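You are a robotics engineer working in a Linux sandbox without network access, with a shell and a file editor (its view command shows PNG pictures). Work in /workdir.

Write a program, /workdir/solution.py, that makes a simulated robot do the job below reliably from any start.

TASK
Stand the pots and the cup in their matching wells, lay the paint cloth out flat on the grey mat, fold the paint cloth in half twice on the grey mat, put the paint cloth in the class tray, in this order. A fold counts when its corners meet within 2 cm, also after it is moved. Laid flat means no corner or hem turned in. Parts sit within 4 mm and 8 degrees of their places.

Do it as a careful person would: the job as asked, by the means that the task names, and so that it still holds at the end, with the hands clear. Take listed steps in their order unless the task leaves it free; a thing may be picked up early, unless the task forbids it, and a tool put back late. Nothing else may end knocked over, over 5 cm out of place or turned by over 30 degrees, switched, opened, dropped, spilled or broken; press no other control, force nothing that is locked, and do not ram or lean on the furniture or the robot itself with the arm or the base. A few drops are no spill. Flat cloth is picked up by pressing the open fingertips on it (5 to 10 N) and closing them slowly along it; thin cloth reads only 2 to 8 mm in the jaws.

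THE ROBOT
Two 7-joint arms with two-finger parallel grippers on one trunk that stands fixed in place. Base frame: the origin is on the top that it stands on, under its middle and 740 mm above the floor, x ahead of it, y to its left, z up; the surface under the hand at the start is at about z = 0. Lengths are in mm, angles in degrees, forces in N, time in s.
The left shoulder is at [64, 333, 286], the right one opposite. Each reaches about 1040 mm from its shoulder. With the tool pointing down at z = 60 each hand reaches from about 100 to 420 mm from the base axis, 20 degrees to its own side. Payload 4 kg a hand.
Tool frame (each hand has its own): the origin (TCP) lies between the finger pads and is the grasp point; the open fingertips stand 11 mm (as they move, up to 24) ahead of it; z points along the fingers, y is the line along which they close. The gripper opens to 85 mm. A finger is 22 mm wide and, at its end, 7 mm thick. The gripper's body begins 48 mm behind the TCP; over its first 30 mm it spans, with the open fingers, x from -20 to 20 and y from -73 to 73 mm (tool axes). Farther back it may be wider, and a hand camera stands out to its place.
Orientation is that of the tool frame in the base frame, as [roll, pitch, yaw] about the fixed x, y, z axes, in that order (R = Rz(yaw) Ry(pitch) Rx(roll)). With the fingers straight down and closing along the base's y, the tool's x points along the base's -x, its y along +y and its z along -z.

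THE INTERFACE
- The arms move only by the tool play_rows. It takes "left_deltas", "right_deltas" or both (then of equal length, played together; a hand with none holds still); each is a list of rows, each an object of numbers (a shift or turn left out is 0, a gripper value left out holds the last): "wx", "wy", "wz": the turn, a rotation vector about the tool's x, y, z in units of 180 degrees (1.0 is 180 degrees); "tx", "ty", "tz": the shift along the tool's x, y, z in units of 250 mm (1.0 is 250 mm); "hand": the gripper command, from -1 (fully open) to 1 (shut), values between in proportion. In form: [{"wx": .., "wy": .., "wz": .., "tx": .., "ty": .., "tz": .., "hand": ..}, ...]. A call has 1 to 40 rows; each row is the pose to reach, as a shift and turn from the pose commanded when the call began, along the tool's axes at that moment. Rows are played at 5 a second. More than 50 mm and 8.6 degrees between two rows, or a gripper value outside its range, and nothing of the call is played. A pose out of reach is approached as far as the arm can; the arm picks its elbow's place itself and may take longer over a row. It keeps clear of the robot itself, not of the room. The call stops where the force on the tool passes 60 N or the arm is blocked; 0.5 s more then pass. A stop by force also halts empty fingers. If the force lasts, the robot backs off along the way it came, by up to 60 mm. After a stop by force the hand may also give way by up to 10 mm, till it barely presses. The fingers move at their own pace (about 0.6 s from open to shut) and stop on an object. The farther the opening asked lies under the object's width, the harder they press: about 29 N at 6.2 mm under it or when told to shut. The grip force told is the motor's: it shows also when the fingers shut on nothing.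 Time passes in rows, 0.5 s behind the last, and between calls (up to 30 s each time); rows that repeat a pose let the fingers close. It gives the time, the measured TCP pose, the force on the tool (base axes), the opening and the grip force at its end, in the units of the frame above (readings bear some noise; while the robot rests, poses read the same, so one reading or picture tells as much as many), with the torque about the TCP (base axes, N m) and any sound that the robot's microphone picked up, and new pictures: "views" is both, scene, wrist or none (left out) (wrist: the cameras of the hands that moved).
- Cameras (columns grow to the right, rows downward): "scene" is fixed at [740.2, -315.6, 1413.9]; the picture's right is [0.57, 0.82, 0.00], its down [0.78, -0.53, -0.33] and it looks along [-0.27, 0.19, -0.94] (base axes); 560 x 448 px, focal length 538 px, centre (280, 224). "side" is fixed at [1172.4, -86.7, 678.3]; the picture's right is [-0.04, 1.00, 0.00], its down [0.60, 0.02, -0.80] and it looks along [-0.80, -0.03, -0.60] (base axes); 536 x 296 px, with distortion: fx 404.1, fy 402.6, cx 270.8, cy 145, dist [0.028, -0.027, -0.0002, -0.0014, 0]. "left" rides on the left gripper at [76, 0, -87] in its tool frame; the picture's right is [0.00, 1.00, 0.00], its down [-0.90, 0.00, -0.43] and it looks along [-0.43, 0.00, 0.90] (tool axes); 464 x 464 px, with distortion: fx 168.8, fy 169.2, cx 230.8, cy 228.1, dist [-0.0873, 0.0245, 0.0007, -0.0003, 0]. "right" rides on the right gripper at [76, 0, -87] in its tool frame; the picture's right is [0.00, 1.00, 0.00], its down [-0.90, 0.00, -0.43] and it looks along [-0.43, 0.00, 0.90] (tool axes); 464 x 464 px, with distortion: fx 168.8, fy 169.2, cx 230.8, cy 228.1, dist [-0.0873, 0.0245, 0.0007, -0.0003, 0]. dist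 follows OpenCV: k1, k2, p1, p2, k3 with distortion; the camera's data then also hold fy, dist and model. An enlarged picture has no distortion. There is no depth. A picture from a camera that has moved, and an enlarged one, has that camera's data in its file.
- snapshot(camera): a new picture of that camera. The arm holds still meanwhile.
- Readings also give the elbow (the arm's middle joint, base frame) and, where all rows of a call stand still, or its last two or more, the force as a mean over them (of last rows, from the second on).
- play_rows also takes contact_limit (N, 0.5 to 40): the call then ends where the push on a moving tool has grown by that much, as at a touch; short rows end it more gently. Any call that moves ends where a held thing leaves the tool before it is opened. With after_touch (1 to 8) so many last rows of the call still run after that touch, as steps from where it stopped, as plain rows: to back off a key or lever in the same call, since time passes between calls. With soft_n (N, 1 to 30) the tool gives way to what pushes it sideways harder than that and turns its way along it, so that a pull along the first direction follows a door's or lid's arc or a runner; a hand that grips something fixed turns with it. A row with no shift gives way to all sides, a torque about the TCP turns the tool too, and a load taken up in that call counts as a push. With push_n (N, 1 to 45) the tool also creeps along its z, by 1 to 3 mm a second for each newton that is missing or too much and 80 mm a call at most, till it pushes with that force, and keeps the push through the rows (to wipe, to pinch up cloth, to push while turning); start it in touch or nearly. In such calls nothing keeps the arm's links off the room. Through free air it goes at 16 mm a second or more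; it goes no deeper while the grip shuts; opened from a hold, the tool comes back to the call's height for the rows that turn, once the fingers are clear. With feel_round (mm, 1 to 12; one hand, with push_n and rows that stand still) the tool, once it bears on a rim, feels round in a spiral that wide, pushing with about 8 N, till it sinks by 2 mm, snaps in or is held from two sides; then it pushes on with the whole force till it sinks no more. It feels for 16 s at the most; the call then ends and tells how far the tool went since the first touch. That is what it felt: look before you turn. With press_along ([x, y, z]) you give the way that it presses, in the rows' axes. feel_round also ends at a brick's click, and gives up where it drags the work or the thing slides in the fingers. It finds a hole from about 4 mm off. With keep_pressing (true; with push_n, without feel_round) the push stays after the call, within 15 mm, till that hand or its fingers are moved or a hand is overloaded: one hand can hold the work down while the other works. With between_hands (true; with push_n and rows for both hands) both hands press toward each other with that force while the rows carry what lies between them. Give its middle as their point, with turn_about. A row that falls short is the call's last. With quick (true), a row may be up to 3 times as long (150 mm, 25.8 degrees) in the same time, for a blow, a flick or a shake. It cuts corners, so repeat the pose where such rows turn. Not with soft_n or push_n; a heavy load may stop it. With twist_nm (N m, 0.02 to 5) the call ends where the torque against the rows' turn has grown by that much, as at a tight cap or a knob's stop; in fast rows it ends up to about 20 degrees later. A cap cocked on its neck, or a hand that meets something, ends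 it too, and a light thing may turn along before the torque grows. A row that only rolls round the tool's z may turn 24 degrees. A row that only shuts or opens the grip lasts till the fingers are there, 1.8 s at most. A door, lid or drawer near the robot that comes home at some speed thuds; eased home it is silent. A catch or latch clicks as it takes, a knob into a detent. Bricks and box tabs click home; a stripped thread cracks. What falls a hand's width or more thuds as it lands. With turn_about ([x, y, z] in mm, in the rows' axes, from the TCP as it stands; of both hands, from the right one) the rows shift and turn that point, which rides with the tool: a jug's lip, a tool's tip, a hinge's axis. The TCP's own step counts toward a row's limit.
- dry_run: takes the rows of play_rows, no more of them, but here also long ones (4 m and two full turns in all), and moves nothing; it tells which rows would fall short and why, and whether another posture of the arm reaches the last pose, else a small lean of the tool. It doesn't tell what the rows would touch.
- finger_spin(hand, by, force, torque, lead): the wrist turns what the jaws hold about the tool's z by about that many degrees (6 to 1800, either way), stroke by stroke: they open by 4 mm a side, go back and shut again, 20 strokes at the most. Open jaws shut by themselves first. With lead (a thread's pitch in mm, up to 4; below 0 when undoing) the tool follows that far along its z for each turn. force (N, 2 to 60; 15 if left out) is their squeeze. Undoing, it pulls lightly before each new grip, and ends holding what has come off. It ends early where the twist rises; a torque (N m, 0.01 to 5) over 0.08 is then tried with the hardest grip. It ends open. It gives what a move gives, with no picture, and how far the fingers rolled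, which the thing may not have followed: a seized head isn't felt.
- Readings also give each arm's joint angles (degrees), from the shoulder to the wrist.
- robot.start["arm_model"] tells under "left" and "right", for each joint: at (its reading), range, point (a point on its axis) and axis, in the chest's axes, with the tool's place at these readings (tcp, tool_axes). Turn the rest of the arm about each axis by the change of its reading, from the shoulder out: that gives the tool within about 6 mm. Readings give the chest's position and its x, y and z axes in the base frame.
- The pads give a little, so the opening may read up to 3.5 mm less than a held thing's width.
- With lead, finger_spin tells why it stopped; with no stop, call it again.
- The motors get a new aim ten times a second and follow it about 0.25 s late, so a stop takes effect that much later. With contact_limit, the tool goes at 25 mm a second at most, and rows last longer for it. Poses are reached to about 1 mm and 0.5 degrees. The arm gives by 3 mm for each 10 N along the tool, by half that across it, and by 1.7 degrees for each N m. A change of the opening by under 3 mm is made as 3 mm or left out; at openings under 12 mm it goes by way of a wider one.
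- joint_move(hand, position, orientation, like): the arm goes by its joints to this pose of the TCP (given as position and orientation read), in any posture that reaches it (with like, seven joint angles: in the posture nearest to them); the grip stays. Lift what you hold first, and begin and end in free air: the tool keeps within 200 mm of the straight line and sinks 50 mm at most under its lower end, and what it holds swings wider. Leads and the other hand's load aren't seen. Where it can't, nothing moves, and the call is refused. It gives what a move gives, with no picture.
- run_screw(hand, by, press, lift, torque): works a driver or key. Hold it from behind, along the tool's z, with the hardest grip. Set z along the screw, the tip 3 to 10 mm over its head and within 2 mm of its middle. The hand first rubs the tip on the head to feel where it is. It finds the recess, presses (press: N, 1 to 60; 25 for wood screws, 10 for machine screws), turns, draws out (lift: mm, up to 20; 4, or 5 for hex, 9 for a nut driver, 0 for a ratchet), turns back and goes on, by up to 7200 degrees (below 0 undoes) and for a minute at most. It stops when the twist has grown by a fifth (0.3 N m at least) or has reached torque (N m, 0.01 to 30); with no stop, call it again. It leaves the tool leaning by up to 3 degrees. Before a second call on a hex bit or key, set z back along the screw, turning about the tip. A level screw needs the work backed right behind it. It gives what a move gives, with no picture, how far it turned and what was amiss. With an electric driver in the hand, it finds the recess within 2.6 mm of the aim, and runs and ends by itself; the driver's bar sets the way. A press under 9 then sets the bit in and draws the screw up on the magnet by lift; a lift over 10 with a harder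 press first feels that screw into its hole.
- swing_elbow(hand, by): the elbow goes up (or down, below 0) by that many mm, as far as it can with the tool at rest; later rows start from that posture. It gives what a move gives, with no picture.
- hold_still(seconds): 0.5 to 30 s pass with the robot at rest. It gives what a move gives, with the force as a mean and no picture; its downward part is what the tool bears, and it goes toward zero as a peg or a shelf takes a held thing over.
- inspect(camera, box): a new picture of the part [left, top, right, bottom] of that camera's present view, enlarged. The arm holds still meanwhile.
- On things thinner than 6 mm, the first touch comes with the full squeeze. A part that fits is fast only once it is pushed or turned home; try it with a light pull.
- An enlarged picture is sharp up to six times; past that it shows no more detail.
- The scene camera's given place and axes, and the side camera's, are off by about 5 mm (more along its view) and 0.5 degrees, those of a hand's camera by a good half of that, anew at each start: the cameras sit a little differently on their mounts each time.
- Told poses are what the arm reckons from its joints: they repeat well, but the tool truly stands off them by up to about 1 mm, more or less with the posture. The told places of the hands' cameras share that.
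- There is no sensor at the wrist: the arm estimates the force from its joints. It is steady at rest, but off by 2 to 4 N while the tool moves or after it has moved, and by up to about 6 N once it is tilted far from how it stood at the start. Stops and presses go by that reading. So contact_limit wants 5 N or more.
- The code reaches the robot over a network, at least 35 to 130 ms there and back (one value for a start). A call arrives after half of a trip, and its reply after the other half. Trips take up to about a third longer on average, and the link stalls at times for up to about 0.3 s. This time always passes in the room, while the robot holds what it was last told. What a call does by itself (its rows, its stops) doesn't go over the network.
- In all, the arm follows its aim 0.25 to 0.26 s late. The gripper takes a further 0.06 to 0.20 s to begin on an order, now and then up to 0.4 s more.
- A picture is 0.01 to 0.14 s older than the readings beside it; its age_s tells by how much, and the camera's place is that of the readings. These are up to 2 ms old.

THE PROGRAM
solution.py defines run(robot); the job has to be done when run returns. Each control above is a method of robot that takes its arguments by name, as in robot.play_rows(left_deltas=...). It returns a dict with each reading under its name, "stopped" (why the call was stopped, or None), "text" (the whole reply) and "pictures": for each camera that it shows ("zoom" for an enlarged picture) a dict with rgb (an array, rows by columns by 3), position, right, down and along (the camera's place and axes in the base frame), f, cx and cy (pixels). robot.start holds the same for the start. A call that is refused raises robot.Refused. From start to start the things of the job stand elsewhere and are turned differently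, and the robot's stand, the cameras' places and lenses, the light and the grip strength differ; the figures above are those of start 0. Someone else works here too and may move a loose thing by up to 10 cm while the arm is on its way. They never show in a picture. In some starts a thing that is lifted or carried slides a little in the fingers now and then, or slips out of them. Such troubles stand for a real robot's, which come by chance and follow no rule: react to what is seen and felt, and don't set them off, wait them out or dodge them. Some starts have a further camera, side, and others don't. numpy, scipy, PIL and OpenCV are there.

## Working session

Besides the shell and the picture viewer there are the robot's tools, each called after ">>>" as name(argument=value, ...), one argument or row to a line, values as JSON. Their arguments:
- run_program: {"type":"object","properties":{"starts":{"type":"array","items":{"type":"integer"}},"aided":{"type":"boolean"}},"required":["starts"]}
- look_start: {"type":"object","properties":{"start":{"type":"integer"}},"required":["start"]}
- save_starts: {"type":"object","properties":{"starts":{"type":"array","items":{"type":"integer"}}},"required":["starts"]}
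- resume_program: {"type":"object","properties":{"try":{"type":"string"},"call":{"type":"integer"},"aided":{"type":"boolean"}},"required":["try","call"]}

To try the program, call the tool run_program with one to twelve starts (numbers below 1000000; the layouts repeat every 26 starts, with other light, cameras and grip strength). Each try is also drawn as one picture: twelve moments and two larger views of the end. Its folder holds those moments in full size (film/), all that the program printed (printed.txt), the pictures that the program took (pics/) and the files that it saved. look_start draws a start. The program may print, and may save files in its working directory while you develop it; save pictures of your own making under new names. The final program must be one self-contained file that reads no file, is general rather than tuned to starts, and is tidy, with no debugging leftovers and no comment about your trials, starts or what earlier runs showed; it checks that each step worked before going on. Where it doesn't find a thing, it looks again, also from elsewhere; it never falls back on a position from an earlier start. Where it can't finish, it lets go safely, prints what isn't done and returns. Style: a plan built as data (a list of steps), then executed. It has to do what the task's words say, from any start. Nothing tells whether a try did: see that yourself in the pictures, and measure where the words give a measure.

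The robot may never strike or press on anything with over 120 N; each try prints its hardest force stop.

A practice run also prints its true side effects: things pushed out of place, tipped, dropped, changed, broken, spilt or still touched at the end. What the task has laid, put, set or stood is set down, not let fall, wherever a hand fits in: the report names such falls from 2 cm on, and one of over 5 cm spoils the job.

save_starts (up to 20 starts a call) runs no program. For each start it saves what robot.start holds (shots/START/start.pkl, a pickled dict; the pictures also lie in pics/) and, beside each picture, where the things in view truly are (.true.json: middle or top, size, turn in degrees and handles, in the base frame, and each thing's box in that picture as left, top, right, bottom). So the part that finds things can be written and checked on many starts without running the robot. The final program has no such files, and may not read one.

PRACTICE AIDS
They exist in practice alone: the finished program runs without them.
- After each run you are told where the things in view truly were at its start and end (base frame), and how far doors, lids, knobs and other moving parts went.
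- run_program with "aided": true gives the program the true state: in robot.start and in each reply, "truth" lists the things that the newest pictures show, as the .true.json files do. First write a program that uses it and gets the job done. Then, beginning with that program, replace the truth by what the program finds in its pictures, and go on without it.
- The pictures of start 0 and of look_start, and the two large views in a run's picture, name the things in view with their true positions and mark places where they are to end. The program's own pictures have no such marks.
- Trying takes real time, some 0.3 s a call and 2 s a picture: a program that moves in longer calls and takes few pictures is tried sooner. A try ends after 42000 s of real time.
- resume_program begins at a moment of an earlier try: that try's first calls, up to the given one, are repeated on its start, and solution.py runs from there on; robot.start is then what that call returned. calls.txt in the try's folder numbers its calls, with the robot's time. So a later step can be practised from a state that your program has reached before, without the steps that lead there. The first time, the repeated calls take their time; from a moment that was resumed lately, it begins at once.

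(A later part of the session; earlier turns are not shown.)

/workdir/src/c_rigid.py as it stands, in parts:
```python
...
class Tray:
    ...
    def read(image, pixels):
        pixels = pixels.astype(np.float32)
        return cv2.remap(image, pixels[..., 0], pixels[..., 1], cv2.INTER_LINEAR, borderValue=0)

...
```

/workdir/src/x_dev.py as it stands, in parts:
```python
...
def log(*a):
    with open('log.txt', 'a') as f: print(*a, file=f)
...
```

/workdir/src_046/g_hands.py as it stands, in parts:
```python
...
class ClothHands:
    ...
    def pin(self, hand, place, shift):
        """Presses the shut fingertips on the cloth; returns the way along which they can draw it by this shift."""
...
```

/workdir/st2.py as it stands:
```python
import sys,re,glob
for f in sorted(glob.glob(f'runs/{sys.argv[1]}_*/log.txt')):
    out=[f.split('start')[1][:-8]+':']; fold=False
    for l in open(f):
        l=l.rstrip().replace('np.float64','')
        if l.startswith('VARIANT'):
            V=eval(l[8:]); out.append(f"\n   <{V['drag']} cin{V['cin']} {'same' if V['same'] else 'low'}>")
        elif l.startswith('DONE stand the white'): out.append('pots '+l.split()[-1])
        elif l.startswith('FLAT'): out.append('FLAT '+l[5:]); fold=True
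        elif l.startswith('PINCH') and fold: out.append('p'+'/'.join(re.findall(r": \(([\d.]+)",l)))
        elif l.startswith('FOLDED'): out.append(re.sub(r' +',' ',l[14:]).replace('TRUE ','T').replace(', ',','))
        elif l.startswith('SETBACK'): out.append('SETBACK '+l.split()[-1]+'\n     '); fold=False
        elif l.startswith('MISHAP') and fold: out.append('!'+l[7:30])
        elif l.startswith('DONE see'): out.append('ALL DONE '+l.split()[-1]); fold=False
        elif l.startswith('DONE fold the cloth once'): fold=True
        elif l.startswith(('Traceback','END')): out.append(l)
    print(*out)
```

```bash
cd /workdir && cat t32.py t31.py t30.py t27.py; cat src/e20.py; ls runs/047_start132 | head -50; python3 st2.py 047 | cut -c1-220 | head -60
```

```text
import sys,re,glob,cv2,numpy as np
run,cols,size=sys.argv[1],int(sys.argv[2]),int(sys.argv[3]); ims=[]
for a in sys.argv[4:]:
    s,tag,k=a.split(':'); f=sorted(glob.glob(f'runs/{run}_start{s}/x*_{tag}*.png'))[int(k)]
    im=cv2.resize(cv2.imread(f),(size,size),interpolation=cv2.INTER_CUBIC); cv2.putText(im,a,(5,20),0,0.6,(0,255,255),2); ims.append(im)
while len(ims)%cols: ims.append(ims[0]*0)
cv2.imwrite('v/a.png',np.vstack([np.hstack(ims[i:i+cols]) for i in range(0,len(ims),cols)]))
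import sys,re,glob,numpy as np
for f in sorted(glob.glob(f'runs/{sys.argv[1]}_*/log.txt')):
    s=f.split('start')[1][:-8]; second=False
    for l in open(f):
        if l.startswith('VARIANT'): V=eval(l[8:])
        if l.startswith('HEM'):
            second=True; C=np.array(eval(l.split('true')[1])); ends=np.array(eval(l[4:].split('true')[0]))
            # name corners: by y side, and top/bottom unknown -> keep order
            print(s,V['drag'],V['cin'],V['same'],'ends',ends.round().astype(int).tolist(),'C',C[:,:2].round().astype(int).tolist())
        m=re.match(r"(PIC \d+ (\w+)|SIGHT \d+ \w+) \S+ \('(.*?)'",l)
        if m and second:
            C=np.array(eval(m[3])); tag=m[2] or 'sight'
            d=max(np.linalg.norm(a-b) for a in C for b in C)
            if len(sys.argv)<3 or tag in sys.argv[2]: print('      %-9s'%tag,C.mean(0).round().astype(int).tolist(),str((C-C.mean(0)).round().astype(int).tolist()).replace(' ',''),round(d))
        if l.startswith(('SETBACK','DONE put')): second=False
import sys,re,glob,cv2,numpy as np
# montage of the sights that precede FOLDED lines: args run:index ...
ims=[]
for a in sys.argv[2:]:
    s,k=a.split(':'); f=f'runs/{sys.argv[1]}_start{s}'; L=open(f+'/log.txt').read().split('\n'); ev=[]
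    for l in L:
        if l.startswith('SIGHT'): n=int(l.split()[1]); t=re.search(r"\('(.*?)'",l)[1]
        if l.startswith('FOLDED'): ev.append((n,t))
    n,t=ev[int(k)]; print(a,n,t)
    im=cv2.resize(cv2.imread(f'{f}/sight{n:02d}.png'),(400,400),interpolation=cv2.INTER_CUBIC)[20:380,20:380].copy()
    cv2.putText(im,a,(5,20),0,0.7,(255,255,255),2); ims.append(im)
while len(ims)%4: ims.append(ims[0]*0)
cv2.imwrite('v/a.png',np.vstack([np.hstack(ims[i:i+4]) for i in range(0,len(ims),4)]))
import sys,json,cv2,numpy as np,importlib
import solution as S
S.log=lambda *a:None
def load(run,n,cam='right',gap=40,mount=None):
    j=json.load(open(f'runs/{run}/pics/{n}_{cam}.json'))
    p=dict(j); p['rgb']=cv2.imread(f'runs/{run}/pics/{n}_{cam}.png')[...,::-1]
    v=S.View(p,gap)
    return v.remounted(np.array(mount)) if mount is not None else v
if __name__=='__main__':
    print(json.load(open('runs/046_start119/pics/046_right.json')).keys())
    tray=S.Tray((493.0,-312.2),-0.87,['black','blue','red','yellow','white'])
    for n in ('033','046','047','048'):
        v=load('046_start119',n,mount=[1.91,-3.56,-2.8,-0.23,-0.38,-0.06])
        print(n,S.find_dots(v,tray,10).keys())
        for k,(dot,paint) in enumerate(zip(tray.dots(),tray.paints)):
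            g=S.Grid.around(dot,24,0.5); pts=g.points(20); seen=v.sample(v.paints[paint]*v.clear,pts)
            sc=g.ring_mean(seen,3.0)-g.ring_mean(seen,8.0,6.0)
            place,sure=g.peak(sc*(np.hypot(g.x-dot[0],g.y-dot[1])<10))
            col=v.sample(v.rgb,pts); d=np.hypot(g.x-dot[0],g.y-dot[1])
            print('   ',paint,round(sure,2),(place-dot[:2]).round(1),np.median(col[d<2.5],axis=0).round(),np.median(col[(d>5.8)&(d<7)],axis=0).round())
STARTS = [1, 4, 5, 6, 7, 8, 16, 17, 20, 22, 13, 31]
LAND = [dict(lz=18, ll=0, lx=0, rel=[(0, 0, 20), (0, 0, 40), (12, -3, 40), (26, -3, 40), (34, 4, 40), (36, 25, 40), (36, 60, 40)]),
        dict(lz=27, ll=0, lx=0, rel=[(0, 0, 14), (0, 0, 26), (12, -6, 26), (24, -12, 26), (36, -12, 26), (42, 0, 26), (42, 50, 26)]),
        dict(lz=14, ll=0, lx=0, rel=[(0, 0, 20), (0, 0, 34), (0, 2, 34), (0, 20, 34), (0, 60, 34)])]
ORDERS = [('s24', 's42', 'edge', 'corner'), ('s42', 'edge', 's24', 'hard'), ('edge', 's24', 'corner', 's42'), ('s32', 'corner', 'hard', 'edge')]
def watch(g, H, W):
    crease = W.quad[:2]; top = crease[np.argmax(crease[:, 1])]
    for lean in ((0, 60), (10, 58), (20, 55), (30, 50), (40, 42)):
        pose = tip_pose(at(top + (0, 60), 58), 180 + heading(lean), lean)
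        if easy('left', pose): break
    H.pinning.discard('left'); H.pinning.add('right')
    if norm(g.pose('left').p - pose.p) < 90: g.move({'left': pose})
    else: g.move(H.approach({'left': pose}), gap=85)
    H.pinning = {'left'}
def regrasp(g, H, W, kind):
    q = W.quad; front = q[:2].mean(axis=0); inward = unit(q[2:].mean(axis=0) - front); creep = np.zeros(2)
    if kind[0] == 's':
        d = int(kind[1:]); wide, force, out = d + 18, 6, -inward; creep = inward / 2
        pose = tip_pose(at(front + (d - wide / 2) * inward, 2.5), heading(inward) + 90, -6 * inward)
    elif kind == 'corner':
        O = q[:2][np.argmin(q[:2, 1])]; out = -unit(inward + unit(front - O)); wide, force = 74, 4
        pose = tip_pose(at(O - 22 * out, 0), heading(out), (0, 0))
    else:
        inset, lean, force = (3, 0, 8) if kind == 'edge' else (17, 24, 14); wide, out = 50, -inward
        pose = tip_pose(at(front + inset * inward, 11 * math.sin(math.radians(lean))), heading(out), lean * out)
    pose = wound('right', pose)
    H.go(H.approach({'right': pose.shifted(45 * UP)}), gap=wide)
    H.press({'right': [(pressed(pose, wide, depth), wide) for depth in (-25, -12, -6, -3, -1, 0, 0, 0)]})
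    f = g.now['right_ft_force'][2]; depth = np.clip(0.6 * (force - f), -2, 8)
    if kind[0] == 's': pics(g, kind + 'P', at(front, 10), 45, ('left',))
    gaps = (wide, *np.linspace(wide, 13, round(wide / 8))[1:], 0, 0)
    H.held.add('right')
    H.press({'right': [(pressed(pose, x, depth).shifted(at(creep * (wide - max(x, 8)), 0)), x) for x in gaps]})
    log('GRASP', kind, f, round(depth, 1), g.gap('right'), g.now['right_ft_force'], H.tip('right').round(1), front.round(1))
    return out
def put_down(g, H, kind, out):
    H.held.clear(); p = g.pose('right')
    if kind[0] == 's': steps = [(4, 0, 18), (12, 0, 34), (20, 3, 34), (30, 12, 34), (32, 60, 34)]
    else: steps = [(0, 0, 20), (0, 1, 50), (0, 20, 50), (0, 60, 50)]
    g.play({'right': [(p.shifted(at(out * a, u)), x) for a, u, x in steps]})
def run(robot):
    import os, re
    S = int(re.search(r'start(\d+)', os.getcwd())[1]); k = STARTS.index(S)
    V.update(cap=7000, rounds=30, bares=False, hin=(18, 24, 14, 21)[k % 4], hf=(8, 8, 8, 11)[k % 4], **LAND[k % 3]); order = ORDERS[k // 3]
    log('VARIANT', k, V['hin'], V['hf'], k % 3, order)
    g = rig = Rig(robot); pots = PotWork(rig); W = ClothWork(rig, pots); H = W.hands
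    try:
        plan = make_plan(pots, W); n = [s.what for s in plan].index('fold the cloth a second time')
        execute(plan[:n], W); overtime()
        V['cams'] = {None: ('scene',), 'foldlift': ('left',), 'foldlaid': ('left', 'scene')}
        W.fold_twice(); ok = W.is_folded_twice(); log('TWICE', ok, W.quad.round().tolist(), spread_of(g.C))
        for i, kind in enumerate(order):
            before = g.C.copy(); watch(g, H, W); front = W.quad[:2].mean(axis=0)
            pics(g, 'c%d' % i, at(front + (12, 68), 10), 40, ('left',))
            out = regrasp(g, H, W, kind); p = g.pose('right')
            pics(g, kind + 'C', at(front + (12, 30), 10), 45, ('left',))
            if i < 3:
                H.go({'right': [p.shifted(at(4 * out, 20)), p.shifted(at(14 * out, 55))]}, speed=80, rest=1)
                pics(g, kind + 'L', at(front + (15, 30), 30), 60, ('left',))
                H.go({'right': [p.shifted(at(26 * out, 25)), p.shifted(at(42 * out, 7))]}, speed=80)
                gap = g.gap('right'); put_down(g, H, kind, out); W.place = W.place + 38 * out
                W.is_folded_twice()
            else:
                tray = pots.tray; u = 27; s = H.tip('right')[:2]; course = heading(front - W.quad.mean(axis=0))
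                pts = [at(s, 25), at(s + (-25, -45), 40), at(s + (-10, -120), 55)] + [at(tray.place(uv), z) for uv, z in (((u + 5, 170), 75), ((u + 5, 90), 75), ((u, -10), 40), ((u, -60), 25), ((u, -85), 14))]
                H.go(follow({'right': p}, {'right': trailing(pts, course)}), speed=90); gap = g.gap('right')
                put_down(g, H, kind, 0.5 * along(tray.yaw - 90)); H.pinning.clear(); W.place = tray.place(Tray.BAY); W.is_in_tray()
            log('CYCLE', i, kind, gap, spread_of(before), '->', spread_of(g.C), (before - before.mean(axis=0))[:, :2].round().astype(int).tolist(), (g.C - g.C.mean(axis=0))[:, :2].round().astype(int).tolist())
    except Exception as e:
        import traceback; log(traceback.format_exc())
    log('END', rig.now['t'], round(time.time() - T0))
calls.txt
film
film.png
log.txt
pics
printed.txt
sight01.png
sight02.png
sight03.png
sight04.png
sight05.png
sight06.png
sight07.png
sight08.png
sight09.png
sight10.png
sight11.png
sight12.png
sight13.png
sight14.png
sight15.png
sight16.png
sight17.png
sight18.png
sight19.png
sight20.png
solution.py
x01_foldhang_scene.png
x02_foldlaid_scene.png
x03_foldhang_scene.png
x04_foldlaid_scene.png
x05_traylift_scene.png
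x06_trayin_scene.png
131: 
   <40 cin15 same> pots 125.0 FLAT 267.7 0.99 p3.3/3.3 [ 4.3 2.7 11.7 2.7] 0.522 1.004 T(395,395,395) p3.5 p5.9 [2.6 6.8 2.9 8.4] 0.265 1.0 T(11,3,11) p6.4 [4.7 7.4 1.7 6.7] 0.266 1.004 T(7,4,9) ALL DONE 380.5 
   <40 cin20 low> FLAT 678.4 1.0 p4.0/3.3 [10.5 2.6 7.9 3.3] 0.52 0.995 T(390,392,396) p4.8 p4.4 [0. 6.6 8.9 9.1] 0.267 0.993 T(11,3,18) p7.7 [ 9.6 8.5 -1.6 2.9] 0.266 1.005 T(8,3,15) ALL DONE 815.4 END 818.2 7194
132: 
   <46 cin15 low> pots 165.7 FLAT 353.1 1.0 p2.8/3.2 [5. 3. 6.2 2. ] 0.518 1.003 T(393,390,394) p4.4 p6.0 [ 1.1 3.8 14.1 9. ] 0.271 0.996 T(17,17,18) p4.4 [ 9.7 14. 0.9 3.5] 0.268 0.993 T(15,11,25) ALL DONE 468.5 
   <46 cin20 same> END 800.8 7531
135: 
   <34 cin15 same> pots 135.3 FLAT 366.9 1.0 p2.8/2.8 [ 9.5 3.1 11.9 0.9] 0.523 1.004 T(395,396,400) p2.0 p4.0 [ 6.7 6.2 14.2 32.5] 0.287 0.973 T(10,44,44) SETBACK 465.8
      [-246.1 66.1 -241.9 92.5] 0.287 0.969 T(10,44,44) END 826.2 7434
137: 
   <40 cin15 low> pots 148.9 FLAT 308.3 1.0 p3.2/4.1 [12. 1.7 2.3 1.1] 0.516 1.004 T(387,388,392) p2.0 p5.6 [-0.8 1.7 9.3 9.1] 0.262 0.99 T(11,1,12) p4.1 [12.7 7.2 -3.1 2.3] 0.264 0.997 T(11,8,14) SETBACK 431.8
      [15.2 11.5 -0.1 6.3] 0.274 0.996 T(11,8,14) [-240.8 71. -254.6 63.9] 0.272 0.995 T(11,8,14) FLAT 820.3 1.0 p2.8/2.8 [6.4 0.9 8.7 3.1] 0.519 1.003 T(396,387,396) p4.1 END 895.6 7600
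138: 
   <46 cin15 same> pots 152.7 FLAT 610.1 1.0 p2.4/2.8 [7.9 4.9 8.5 2.5] 0.526 1.003 T(397,398,398) p3.2 p6.4 [0.6 7.3 7.8 7. ] 0.267 1.002 T(15,4,17) p4.4 [ 6.3 6.8 -0.1 5.2] 0.266 1.008 T(10,3,13) ALL DONE 727.2 END 732
143: 
   <34 cin20 low> pots 138.6 FLAT 361.8 0.99 p2.3/2.3 [6.7 5.5 4.8 0.9] 0.52 1.001 T(392,389,392) p5.2 p4.4 [-4.1 1.8 33.6 27.2] 0.284 0.964 T(49,32,56) SETBACK 442.2
      [-256.9 62. -221.2 85.8] 0.286 0.963 T(49,32,56) END 826.1 7529
145: 
   <40 cin20 same> pots 140.6 FLAT 584.4 1.0 p4.8/4.0 [6.6 2.3 8. 3.5] 0.522 1.004 T(397,392,398) p5.7 p5.7 [ 0. 5.1 12.7 11.5] 0.27 0.992 T(1,10,15) p6.1 [26.5 15.7 33.5 7.2] 0.289 0.896 T(2,38,45) SETBACK 709.3
      [41.3 21.6 -0.8 9.6] 0.298 0.967 T(2,38,45) [-182.6 83.9 -161.4 67.8] 0.31 0.714 T(2,38,45) END 859.4 7431
147: 
   <46 cin20 low> pots 143.4 FLAT 469.4 0.99 p3.2/2.8 [4. 4.5 6.1 0. ] 0.517 1.005 T(394,391,395) p4.8 p4.8 [ 1.9 14.4 38.7 2. ] 0.292 0.983 T(51,28,55) SETBACK 554.1
      [-251.9 73.1 -216.1 61.7] 0.293 0.983 T(51,28,55) END 796.1 7509
150: 
   <34 cin20 same> pots 131.7 FLAT 436.9 1.0 p2.9/3.2 [0.8 5.4 9.6 0.2] 0.519 1.005 T(395,397,397) p5.2 p5.2 [0.2 3.6 5.5 8.1] 0.262 0.998 T(12,5,12) p4.4 [ 9.9 10.4 -2.6 1.2] 0.264 1.001 T(8,7,12) ALL DONE 577.4 
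   <34 cin15 low> END 855.3 7524
153: 
   <40 cin20 low> pots 134.7 FLAT 425.5 1.0 p2.4/2.4 [6.9 4. 7. 2.1] 0.522 1.004 T(393,394,395) p5.2 p4.8 [1.1 5. 6.8 8.7] 0.266 0.999 T(14,2,14) p8.4 [22.2 12.5 -1.4 2.8] 0.277 0.992 T(25,3,29) SETBACK 554.9
      [25.7 17.8 1.2 4.7] 0.287 0.991 T(25,3,29) [-229.7 75.9 -253.5 65. ] 0.286 0.991 T(25,3,29) END 841.5 7498
154: 
   <34 cin15 low> pots 187.9 FLAT 316.6 0.99 p2.7/2.7 [4.9 4.4 3.3 2.2] 0.518 1.002 T(389,390,392) p4.5 p6.0 [2. 6.2 2.6 6. ] 0.262 0.999 T(6,5,9) p5.7 [ 4. 8.3 -1. 1.8] 0.261 1.009 T(2,3,7) ALL DONE 432.7 
   <34 cin20 same> FLAT 700.5 1.0 p2.7/2.7 [6.2 2.6 8.5 2.8] 0.521 1.003 T(396,393,396) p4.8 p3.6 [-0.3 3.9 5. 17.2] 0.267 0.997 T(5,21,39) SETBACK 788.5
      [-253.5 63.3 -250. 77. ] 0.268 0.993 T(5,21,39) END 855.2 7575
155: 
   <46 cin20 same> pots 176.3 FLAT 352.2 1.0 p2.7/2.7 [3.4 2.1 9.7 2.9] 0.521 1.006 T(396,393,396) p4.0 p4.4 [3.1 5.7 4.5 8.4] 0.267 1.001 T(16,9,16) p6.1 [6.5 8.2 0.8 7.3] 0.269 1.01 T(12,6,12) ALL DONE 471.4 
   <46 cin15 low> END 899.4 7509
```

```bash
cd /workdir && python3 t32.py 047 4 380 132:traylift:0 145:traylift:0 153:traylift:0 154:traylift:0 131:traylift:0 138:traylift:0 150:traylift:0 155:traylift:0 && cp v/a.png v/b.png && python3 t30.py 047 132:1 132:2 145:1 145:2 153:1 153:2 154:1 154:2 150:1 150:2 155:1 155:2
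```

```text
132:1 9 [[607,196,5],[620,185,3],[619,186,5],[602,189,2]]
132:2 10 [[450,-171,10],[462,-162,9],[445,-181,11],[454,-174,8]]
145:1 18 [[616,144,4],[615,143,5],[603,151,17],[605,141,1]]
145:2 19 [[463,-210,12],[465,-210,13],[435,-244,21],[464,-219,8]]
153:1 14 [[606,103,5],[600,90,1],[611,96,1],[613,96,2]]
153:2 15 [[441,-333,7],[463,-322,7],[459,-314,8],[461,-312,9]]
154:1 7 [[560,143,1],[566,141,4],[567,141,2],[566,136,1]]
154:2 8 [[401,-226,7],[403,-227,11],[404,-221,9],[407,-222,8]]
150:1 13 [[625,121,1],[635,115,4],[635,115,2],[632,119,1]]
150:2 14 [[451,-222,7],[458,-226,13],[459,-214,9],[452,-216,8]]
155:1 8 [[552,103,1],[567,98,12],[565,96,5],[556,99,2]]
155:2 9 [[405,-269,7],[412,-259,19],[413,-262,12],[409,-266,8]]
```

View /workdir/v/b.png

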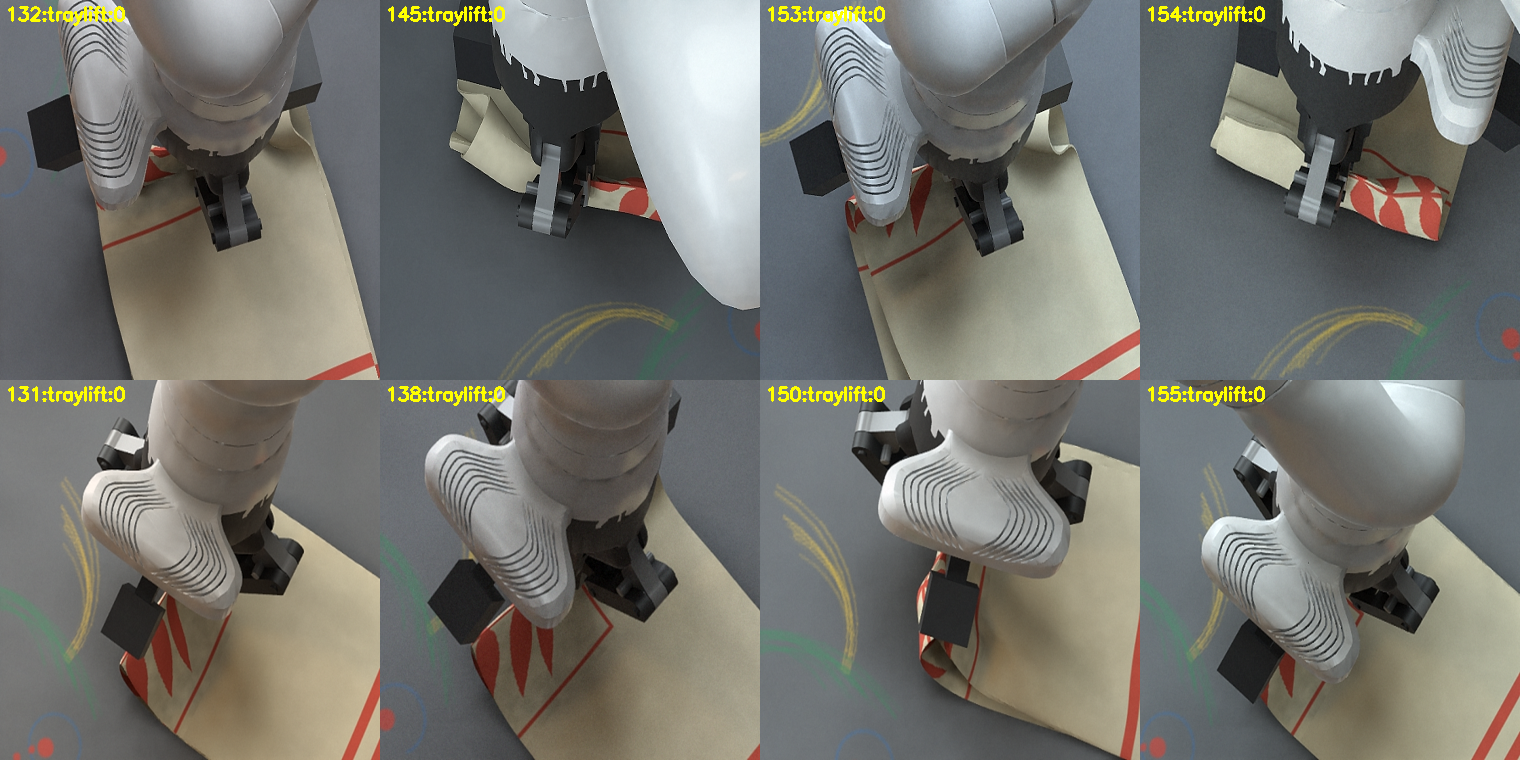

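View /workdir/v/a.png

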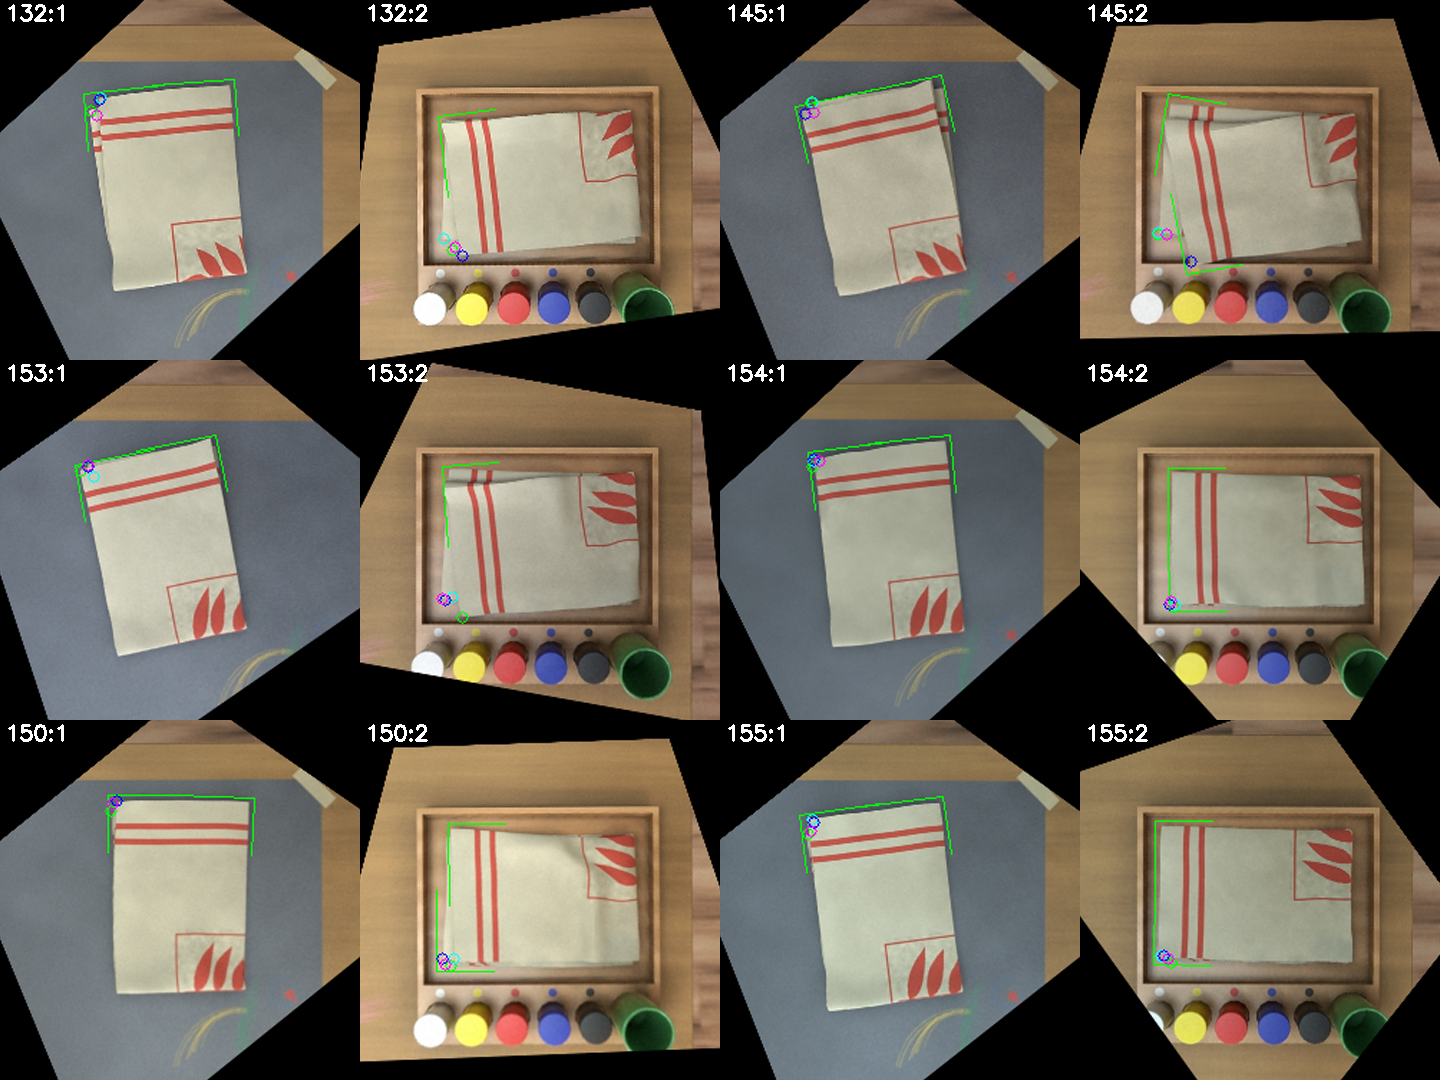

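```bash
cd /workdir && cat > t33.py <<'E'
import sys,re,glob,numpy as np
# absolute corner shifts from the fold-2 sight to traylift, in the stack's frame (a = away from crease, w = toward hem)
for f in sorted(glob.glob(f'runs/{sys.argv[1]}_*/log.txt')):
    s=f.split('start')[1][:-8]; last=None; L=open(f).read().split('\n')
    for i,l in enumerate(L):
        if l.startswith('SIGHT'): last=np.array(eval(re.search(r"\('(.*?)'",l)[1]))
        if l.startswith('TRAYPATH'): P=eval(l[9:])
        if l.startswith('PINCH'): pin=l
        m=re.match(r"PIC \d+ traylift \S+ \('(.*?)'",l)
        if m:
            C=np.array(eval(m[1])); p=np.array(P[0][0][:2]); d=last[:,:2].mean(0)-p; ang=np.arctan2(d[1],d[0])-np.arctan2(68,175)
            a=np.array([np.cos(ang),np.sin(ang)]); w=np.array([-a[1],a[0]]); R=np.array([a,w])
            o=np.argsort(-last[:,2]); b=(last[:,:2]-last[:,:2].mean(0))@R.T; D=(C-last)[:,:2]@R.T
            print(s,pin[6:],' | '.join('z%d(%3.0f,%3.0f)+(%3.0f,%3.0f)'%(last[k,2],*b[k],*D[k]) for k in o))
E
python3 t33.py 047; grep -n "TRAYPATH" -A12 runs/047_start153/log.txt | cut -c1-200 | head -16
```

```text
131 {'right': (6.4, 7, np.float64(4.6))} z9(  3,  1)+( -5,  0) | z8(  3, -0)+( -4,  1) | z2( -8,  3)+( -4,  0) | z1(  2, -3)+( -4,  0)
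131 {'right': (7.7, 7, np.float64(2.9))} z6(  0,  1)+(-10, -9) | z5(  4, -2)+(-10, -9) | z1( -9,  6)+(-10, -8) | z1(  5, -5)+(-10, -9)
132 {'right': (4.4, 5, np.float64(2.1))} z5( -4,  7)+( -6,  1) | z5(  7, -4)+(-22, 12) | z3(  8, -5)+( -8,  2) | z2(-10,  1)+( -6,  2)
137 {'right': (4.1, 8, np.float64(4.6))} z10(  2, -1)+(-16,-10) | z5(  3, -2)+( -9,-11) | z2(  3, -1)+( -8, -7) | z1( -7,  5)+( -8, -6)
138 {'right': (4.4, 6, np.float64(4.9))} z6(  4, -1)+( -9,  1) | z2(  3, -1)+( -7,  1) | z1(-10,  6)+( -7,  1) | z1(  3, -5)+( -7,  1)
145 {'right': (6.1, 8, np.float64(2.6))} z17( -6,  7)+(-26, 13) | z5(  5, -2)+( -7,  2) | z4(  6, -2)+( -7,  2) | z1( -5, -3)+( -8,  2)
150 {'right': (4.4, 5, np.float64(4.2))} z4(  3, -2)+(-19, -4) | z2(  3, -2)+( -7, -4) | z1( -7,  3)+( -6, -2) | z1(  0,  2)+( -6, -2)
153 {'right': (8.4, 7, np.float64(3.5))} z5( -0,  7)+(-24, 11) | z2(  5, -1)+( -9,  0) | z1( -8, -5)+( -8,  0) | z1(  3, -1)+( -8,  1)
154 {'right': (5.7, 10, np.float64(2.5))} z4(  1,  1)+(-17, -4) | z2(  2,  1)+(-12, -5) | z1( -4,  3)+(-10, -4) | z1(  1, -4)+(-11, -3)
155 {'right': (6.1, 6, np.float64(4.2))} z12(  7, -2)+(-10, -1) | z5(  5, -4)+( -9, -2) | z2( -4,  0)+( -8, -1) | z1( -8,  5)+( -8, -1)
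310:TRAYPATH [([447.0, 1.0, 25.0], 0), ([479.0, -48.0, 42.0], 25), ([489.0, -113.0, 55.0], 48), ([527.0, -253.0, 75.0], 78), ([525.0, -323.0, 75.0], 78), ([523.0, -413.0, 45.0], 78), ([522.0, -461.0, 
311-     . t=535.3 R4228 r:[429.1,-2.0,74.1] F[-1,0,1] g50.0 q[58,39,22,102,-18,37,-107] 
312-     . t=537.5 R4240 r:[432.3,-1.7,23.9] F[-1,0,4] g50.0 q[56,45,19,102,-20,32,-105] 
313-     . t=539.8 R4264 r:[453.0,2.2,27.9] F[-5,-1,7] g8.4 q[54,46,20,99,-20,34,-104] 
314-PINCH {'right': (8.4, 7, np.float64(3.5))}
315-     . t=541.4 R4280 r:[446.8,0.9,48.2] F[-2,0,1] g3.6 q[52,45,19,93,-19,45,-104] 
316-PIC 5 traylift 541.4 ('[[581,110,1],[592,89,1],[603,96,1],[604,95,2]]', 0.25) {'left': ([398, 540, 306], 150, 85.2), 'right': ([447, 1, 24], 101, 3.6)}
317-     . t=543.7 R4305 r:[489.7,-111.9,80.2] F[0,1,0] g3.6 q[31,38,7,98,-6,44,-54] 
318-PEEK trayturn None ('[[489,48,1],[511,42,1],[513,54,1],[515,55,2]]', 0.23)
319-     . t=546.9 R4344 r:[524.6,-323.3,99.6] F[-2,0,1] g3.6 q[-1,35,-2,100,2,45,-4] 
320-PEEK traywall None ('[[435,-199,1],[457,-190,1],[452,-179,1],[454,-177,2]]', 0.22)
321-     . t=549.7 R4378 r:[522.4,-486.5,46.5] F[-2,0,1] g3.6 q[-21,43,-3,97,3,40,15] 
322-PIC 6 trayin 549.7 ('[[440,-333,7],[463,-322,7],[459,-314,8],[461,-312,9]]', 0.24) {'left': ([398, 540, 306], 150, 85.2), 'right': ([522, -486, 22], 179, 3.6)}
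```

```bash
cd /workdir && grep -n "class Tray" -A48 src/c_rigid.py; python3 t30.py 047 137:1 137:2 137:3 154:4 135:1 143:1 147:1 131:4 131:5 131:2 138:2 145:3; grep -n "def restand" -A22 src/d_pots.py;  grep -n "def check_tray" -A28 src/d_pots.py
```

```text
12:class Tray:
13-    """The class tray. Its own axes: u from the wells to the open part, v along the wells."""
14-
15-    TOP, FLOOR = 20.0, 6.0
16-    DOTS = np.array([(-68.0, -51.8 + 38.0 * k) for k in range(5)])
17-    POT_WELLS = DOTS - (24.0, 0.0)
18-    CUP_WELL = np.array([-90.0, -93.4])
19-    BAY, BAY_SIZE = np.array([27.0, 0.0]), np.array([174.0, 234.0])
20-
21-    def __init__(self, centre, yaw, paints):
22-        self.centre, self.yaw, self.paints = np.array(centre, float), float(yaw), list(paints)
23-
24-    @property
25-    def axes(self):
26-        return np.array([along(self.yaw), along(self.yaw + 90)])
27-
28-    def place(self, uv):
29-        return self.centre + np.asarray(uv, float) @ self.axes
30-
31-    def local(self, xy):
32-        return (np.asarray(xy, float)[..., :2] - self.centre) @ self.axes.T
33-
34-    def holds(self, xy, margin=0.0):
35-        """Whether these places all lie in the tray's open part."""
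36-        return bool((np.abs(self.local(xy) - self.BAY) < self.BAY_SIZE / 2 + margin).all())
37-
38-    def well(self, vessel):
39-        return self.place(self.CUP_WELL if vessel is CUP else self.POT_WELLS[self.paints.index(vessel.paint)])
40-
41-    def dots(self):
42-        return np.column_stack([self.place(self.DOTS), np.full(5, self.TOP)])
43-
44-
45-def find_tray(views, known=None):
46-    """The tray by its row of painted wells and the dots beside them, or None. known is their order, if seen before."""
47-    grid = Grid((150, -700), (700, 0), 3.0)
48-    paints = [pot.paint for pot in POTS]
49-    wells, dots = {}, {}
50-    for paint in paints + [CUP.paint]:
51-        wells[paint] = np.zeros(grid.x.shape, np.float32)
52-        dots[paint] = np.zeros(grid.x.shape, np.float32)
53-        for view in views:
54-            seen = view.paints[paint] * view.clear
55-            floor = view.sample(seen, grid.points(Tray.FLOOR + 2))
56-            top = view.sample(seen, grid.points(Tray.TOP))
57-            wells[paint] += np.maximum(grid.ring_mean(floor, 9) - 2 * grid.ring_mean(floor, 32, 26), 0)
58-            dots[paint] += np.maximum(grid.ring_mean(top, 3.1) - 2 * grid.ring_mean(top, 12, 8), 0)
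59-    allowed = np.array([[not known or known[k] == paint for paint in paints] for k in range(5)])[..., None, None]
60-    best = (0.0, None)
137:1 8 [[602,95,1],[611,89,10],[612,88,5],[612,89,2]]
137:2 9 [[469,-262,7],[480,-265,18],[482,-257,14],[474,-257,12]]
137:3 10 [[469,-262,7],[480,-265,18],[482,-257,14],[474,-257,12]]
154:4 19 [[577,128,1],[580,124,2],[565,134,3],[547,144,1]]
135:1 10 [[615,127,2],[625,125,4],[651,103,4],[616,130,4]]
143:1 10 [[638,118,3],[598,147,2],[594,152,1],[618,131,1]]
147:1 15 [[642,89,1],[621,136,1],[620,139,3],[618,111,1]]
131:4 21 [[603,146,1],[613,142,6],[617,139,5],[618,136,1]]
131:5 22 [[466,-221,7],[472,-215,12],[475,-213,11],[477,-211,7]]
131:2 8 [[459,-219,7],[461,-212,15],[460,-212,13],[464,-212,7]]
138:2 20 [[447,-223,7],[452,-214,13],[453,-213,9],[456,-213,7]]
145:3 20 [[463,-210,12],[465,-210,13],[435,-244,21],[464,-219,8]]
401:    def restand(self):
402-        """Looks at the wells once more, and stands again what is no longer in its own."""
403-        view = self.check_tray(POTS[0])
404-        self.stood = {vessel for vessel in VESSELS if self.is_seated(vessel, view)}
405-        for vessel in VESSELS:
406-            if vessel not in self.stood:
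407-                self.lies[vessel] = Lie(at(self.tray.well(vessel), vessel.height / 2), UP, 0.0)
408-                self.stand(vessel)
409-
410-    def locate(self, vessel, searches):
411-        """Searches for a vessel whose place isn't known; at last it may be at its own well."""
412-        self.survey(SURVEY_LOOKS[searches % len(SURVEY_LOOKS)])
413-        if vessel in self.upset and (vessel not in self.lies or searches % 2):
414-            self.lies[vessel] = Lie(at(self.tray.well(vessel), vessel.height / 2), UP, 0.0)
415-
416-    def stand(self, vessel):
417-        searches = misses = 0
418-        for _ in range(24):
419-            overtime()  #D
420-            if vessel not in self.lies:
421-                self.locate(vessel, searches)
422-                searches += 1
423-                continue
165:    def check_tray(self, vessel=POTS[2]):
166-        """Looks where the tray is now; returns that view, which shows the vessel's well from the side."""
167-        yaw = self.tray.yaw + (90 if self.rig.pose("right").yaw < 180 else 270)
168-        target = (-13.0, (Tray.DOTS[2, 1] + self.tray.local(self.tray.well(vessel))[1]) / 2)
169-        for height in (200, 380, 200):
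170-            view, dots = self.look_at_tray(yaw, height, target)
171-            if len(dots) >= 3 and height < 300:
172-                tray = fit_tray(self.tray, [(view, dots)], False)[0]
173-                log("  tray check", len(dots), (tray.dots() - self.tray.dots())[[0, 4], :2].round(1).tolist())  #D
174-                if np.abs(tray.dots() - self.tray.dots()).max() > 0.8:
175-                    self.tray = tray
176-                break
177-        return view
178-
179-    def tray_stays(self):
180-        """Whether the marks that show past the held vessel are still where they were."""
181-        view = self.rig.view("right")
182-        misses = [norm(pixel - view.pixels(self.tray.dots()[k])) for k, pixel in find_dots(view, self.tray, 10).items()]
183-        log("  dots", np.round(misses, 2))  #D
184-        return bool(misses) and np.median(misses) < 2.5
185-
186-    def posts(self, but):
187-        """The table, the tray and the other vessels."""
188-        posts = [(300, 0, 2000, 0), (*self.tray.place(Tray.BAY), 135, Tray.FLOOR)]
189-        posts += [(*self.tray.place((u, v)), 15, Tray.TOP) for u in (-106, -90, -74) for v in np.linspace(-109, 109, 15)]
190-        walls = [(117, v) for v in range(-120, 121, 6)] + [(u, v) for u in range(-60, 120, 6) for v in (-120, 120)]
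191-        posts += [(*self.tray.place(uv), 4, Tray.TOP) for uv in walls]
192-        for vessel, lie in self.lies.items():
193-            radius = vessel.rim + 1 + norm(lie.axis[:2]) * vessel.height / 3
```

View /workdir/v/a.png

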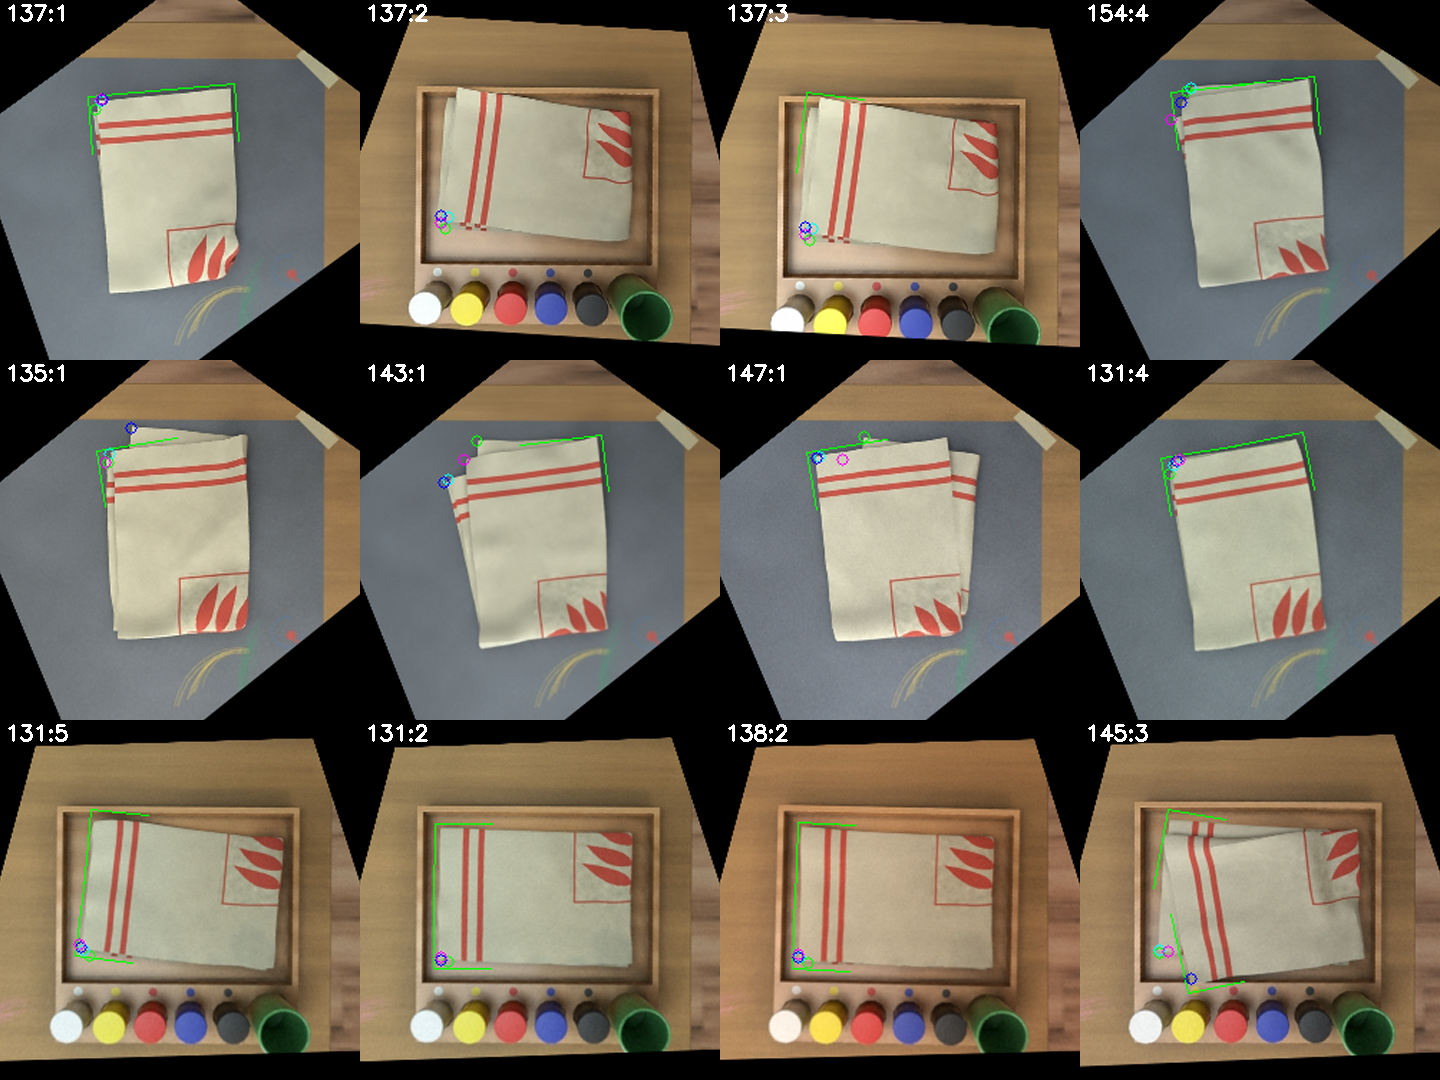

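```bash
cd /workdir && ls runs/047_start132/pics | tail -12; cat runs/047_start132/pics/$(ls runs/047_start132/pics | grep zoom.json | tail -1); echo; grep -n -i "mount" runs/047_start132/log.txt | head -3; tail -5 runs/047_start132/calls.txt | cut -c1-200; grep -n "SIGHT" runs/047_start132/log.txt | cut -c1-120 | sed -n 7,11p; ls runs | tail -30 | tr '\n' ' '
```

```text
346_scene.json
346_scene.png
349_scene.json
349_scene.png
351_right.json
351_right.png
352_zoom.json
352_zoom.png
360_scene.json
360_scene.png
363_scene.json
363_scene.png
{"position": [441.4, 171.4, 447.5], "right": [0.7998, -0.6003, -0.0029], "down": [-0.5457, -0.7291, 0.4131], "along": [-0.2501, -0.3287, -0.9107], "f": 311.1, "cx": 230.3, "cy": 445.2, "age_s": 0.02}
320 788.1 s play_rows
321 788.2 s snapshot
322 793.0 s play_rows
323 795.4 s play_rows
324 800.8 s play_rows
254:SIGHT 7 right 353.1 ('[[364,375,1],[367,-20,5],[643,-14,1],[637,375,1]]', 1.0) [(0, 2, 1, 1.0, 1.0), (3, 4, -1, 1.0,
271:SIGHT 8 right 385.3 ('[[513,376,1],[522,-17,1],[522,-18,3],[516,372,2]]', 0.51) [(2, 136, -1, 1.0, 1.0), (0, 4, -1, 
294:SIGHT 9 right 434.4 ('[[607,196,5],[620,185,3],[619,186,5],[602,189,2]]', 0.27) [(1, 136, -1, 0.99, 1.0), (2, 12, 1,
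316:SIGHT 10 right 462.4 ('[[450,-171,10],[462,-162,9],[445,-181,11],[454,-174,8]]', 0.26) [(1, 124, -1, 0.83, 1.0)]
335:SIGHT 11 right 472.2 ('[[450,-171,10],[462,-162,9],[445,-181,11],[454,-174,8]]', 0.26) [(1, 126, -1, 0.77, 1.0)]
040_start7 041_start7 042_start7 043_start7 044_start7 045_start7 046_start104 046_start106 046_start107 046_start113 046_start114 046_start115 046_start116 046_start118 046_start119 046_start122 046_start123 046_start125 047_start131 047_start132 047_start135 047_start137 047_start138 047_start143 047_start145 047_start147 047_start150 047_start153 047_start154 047_start155 
```

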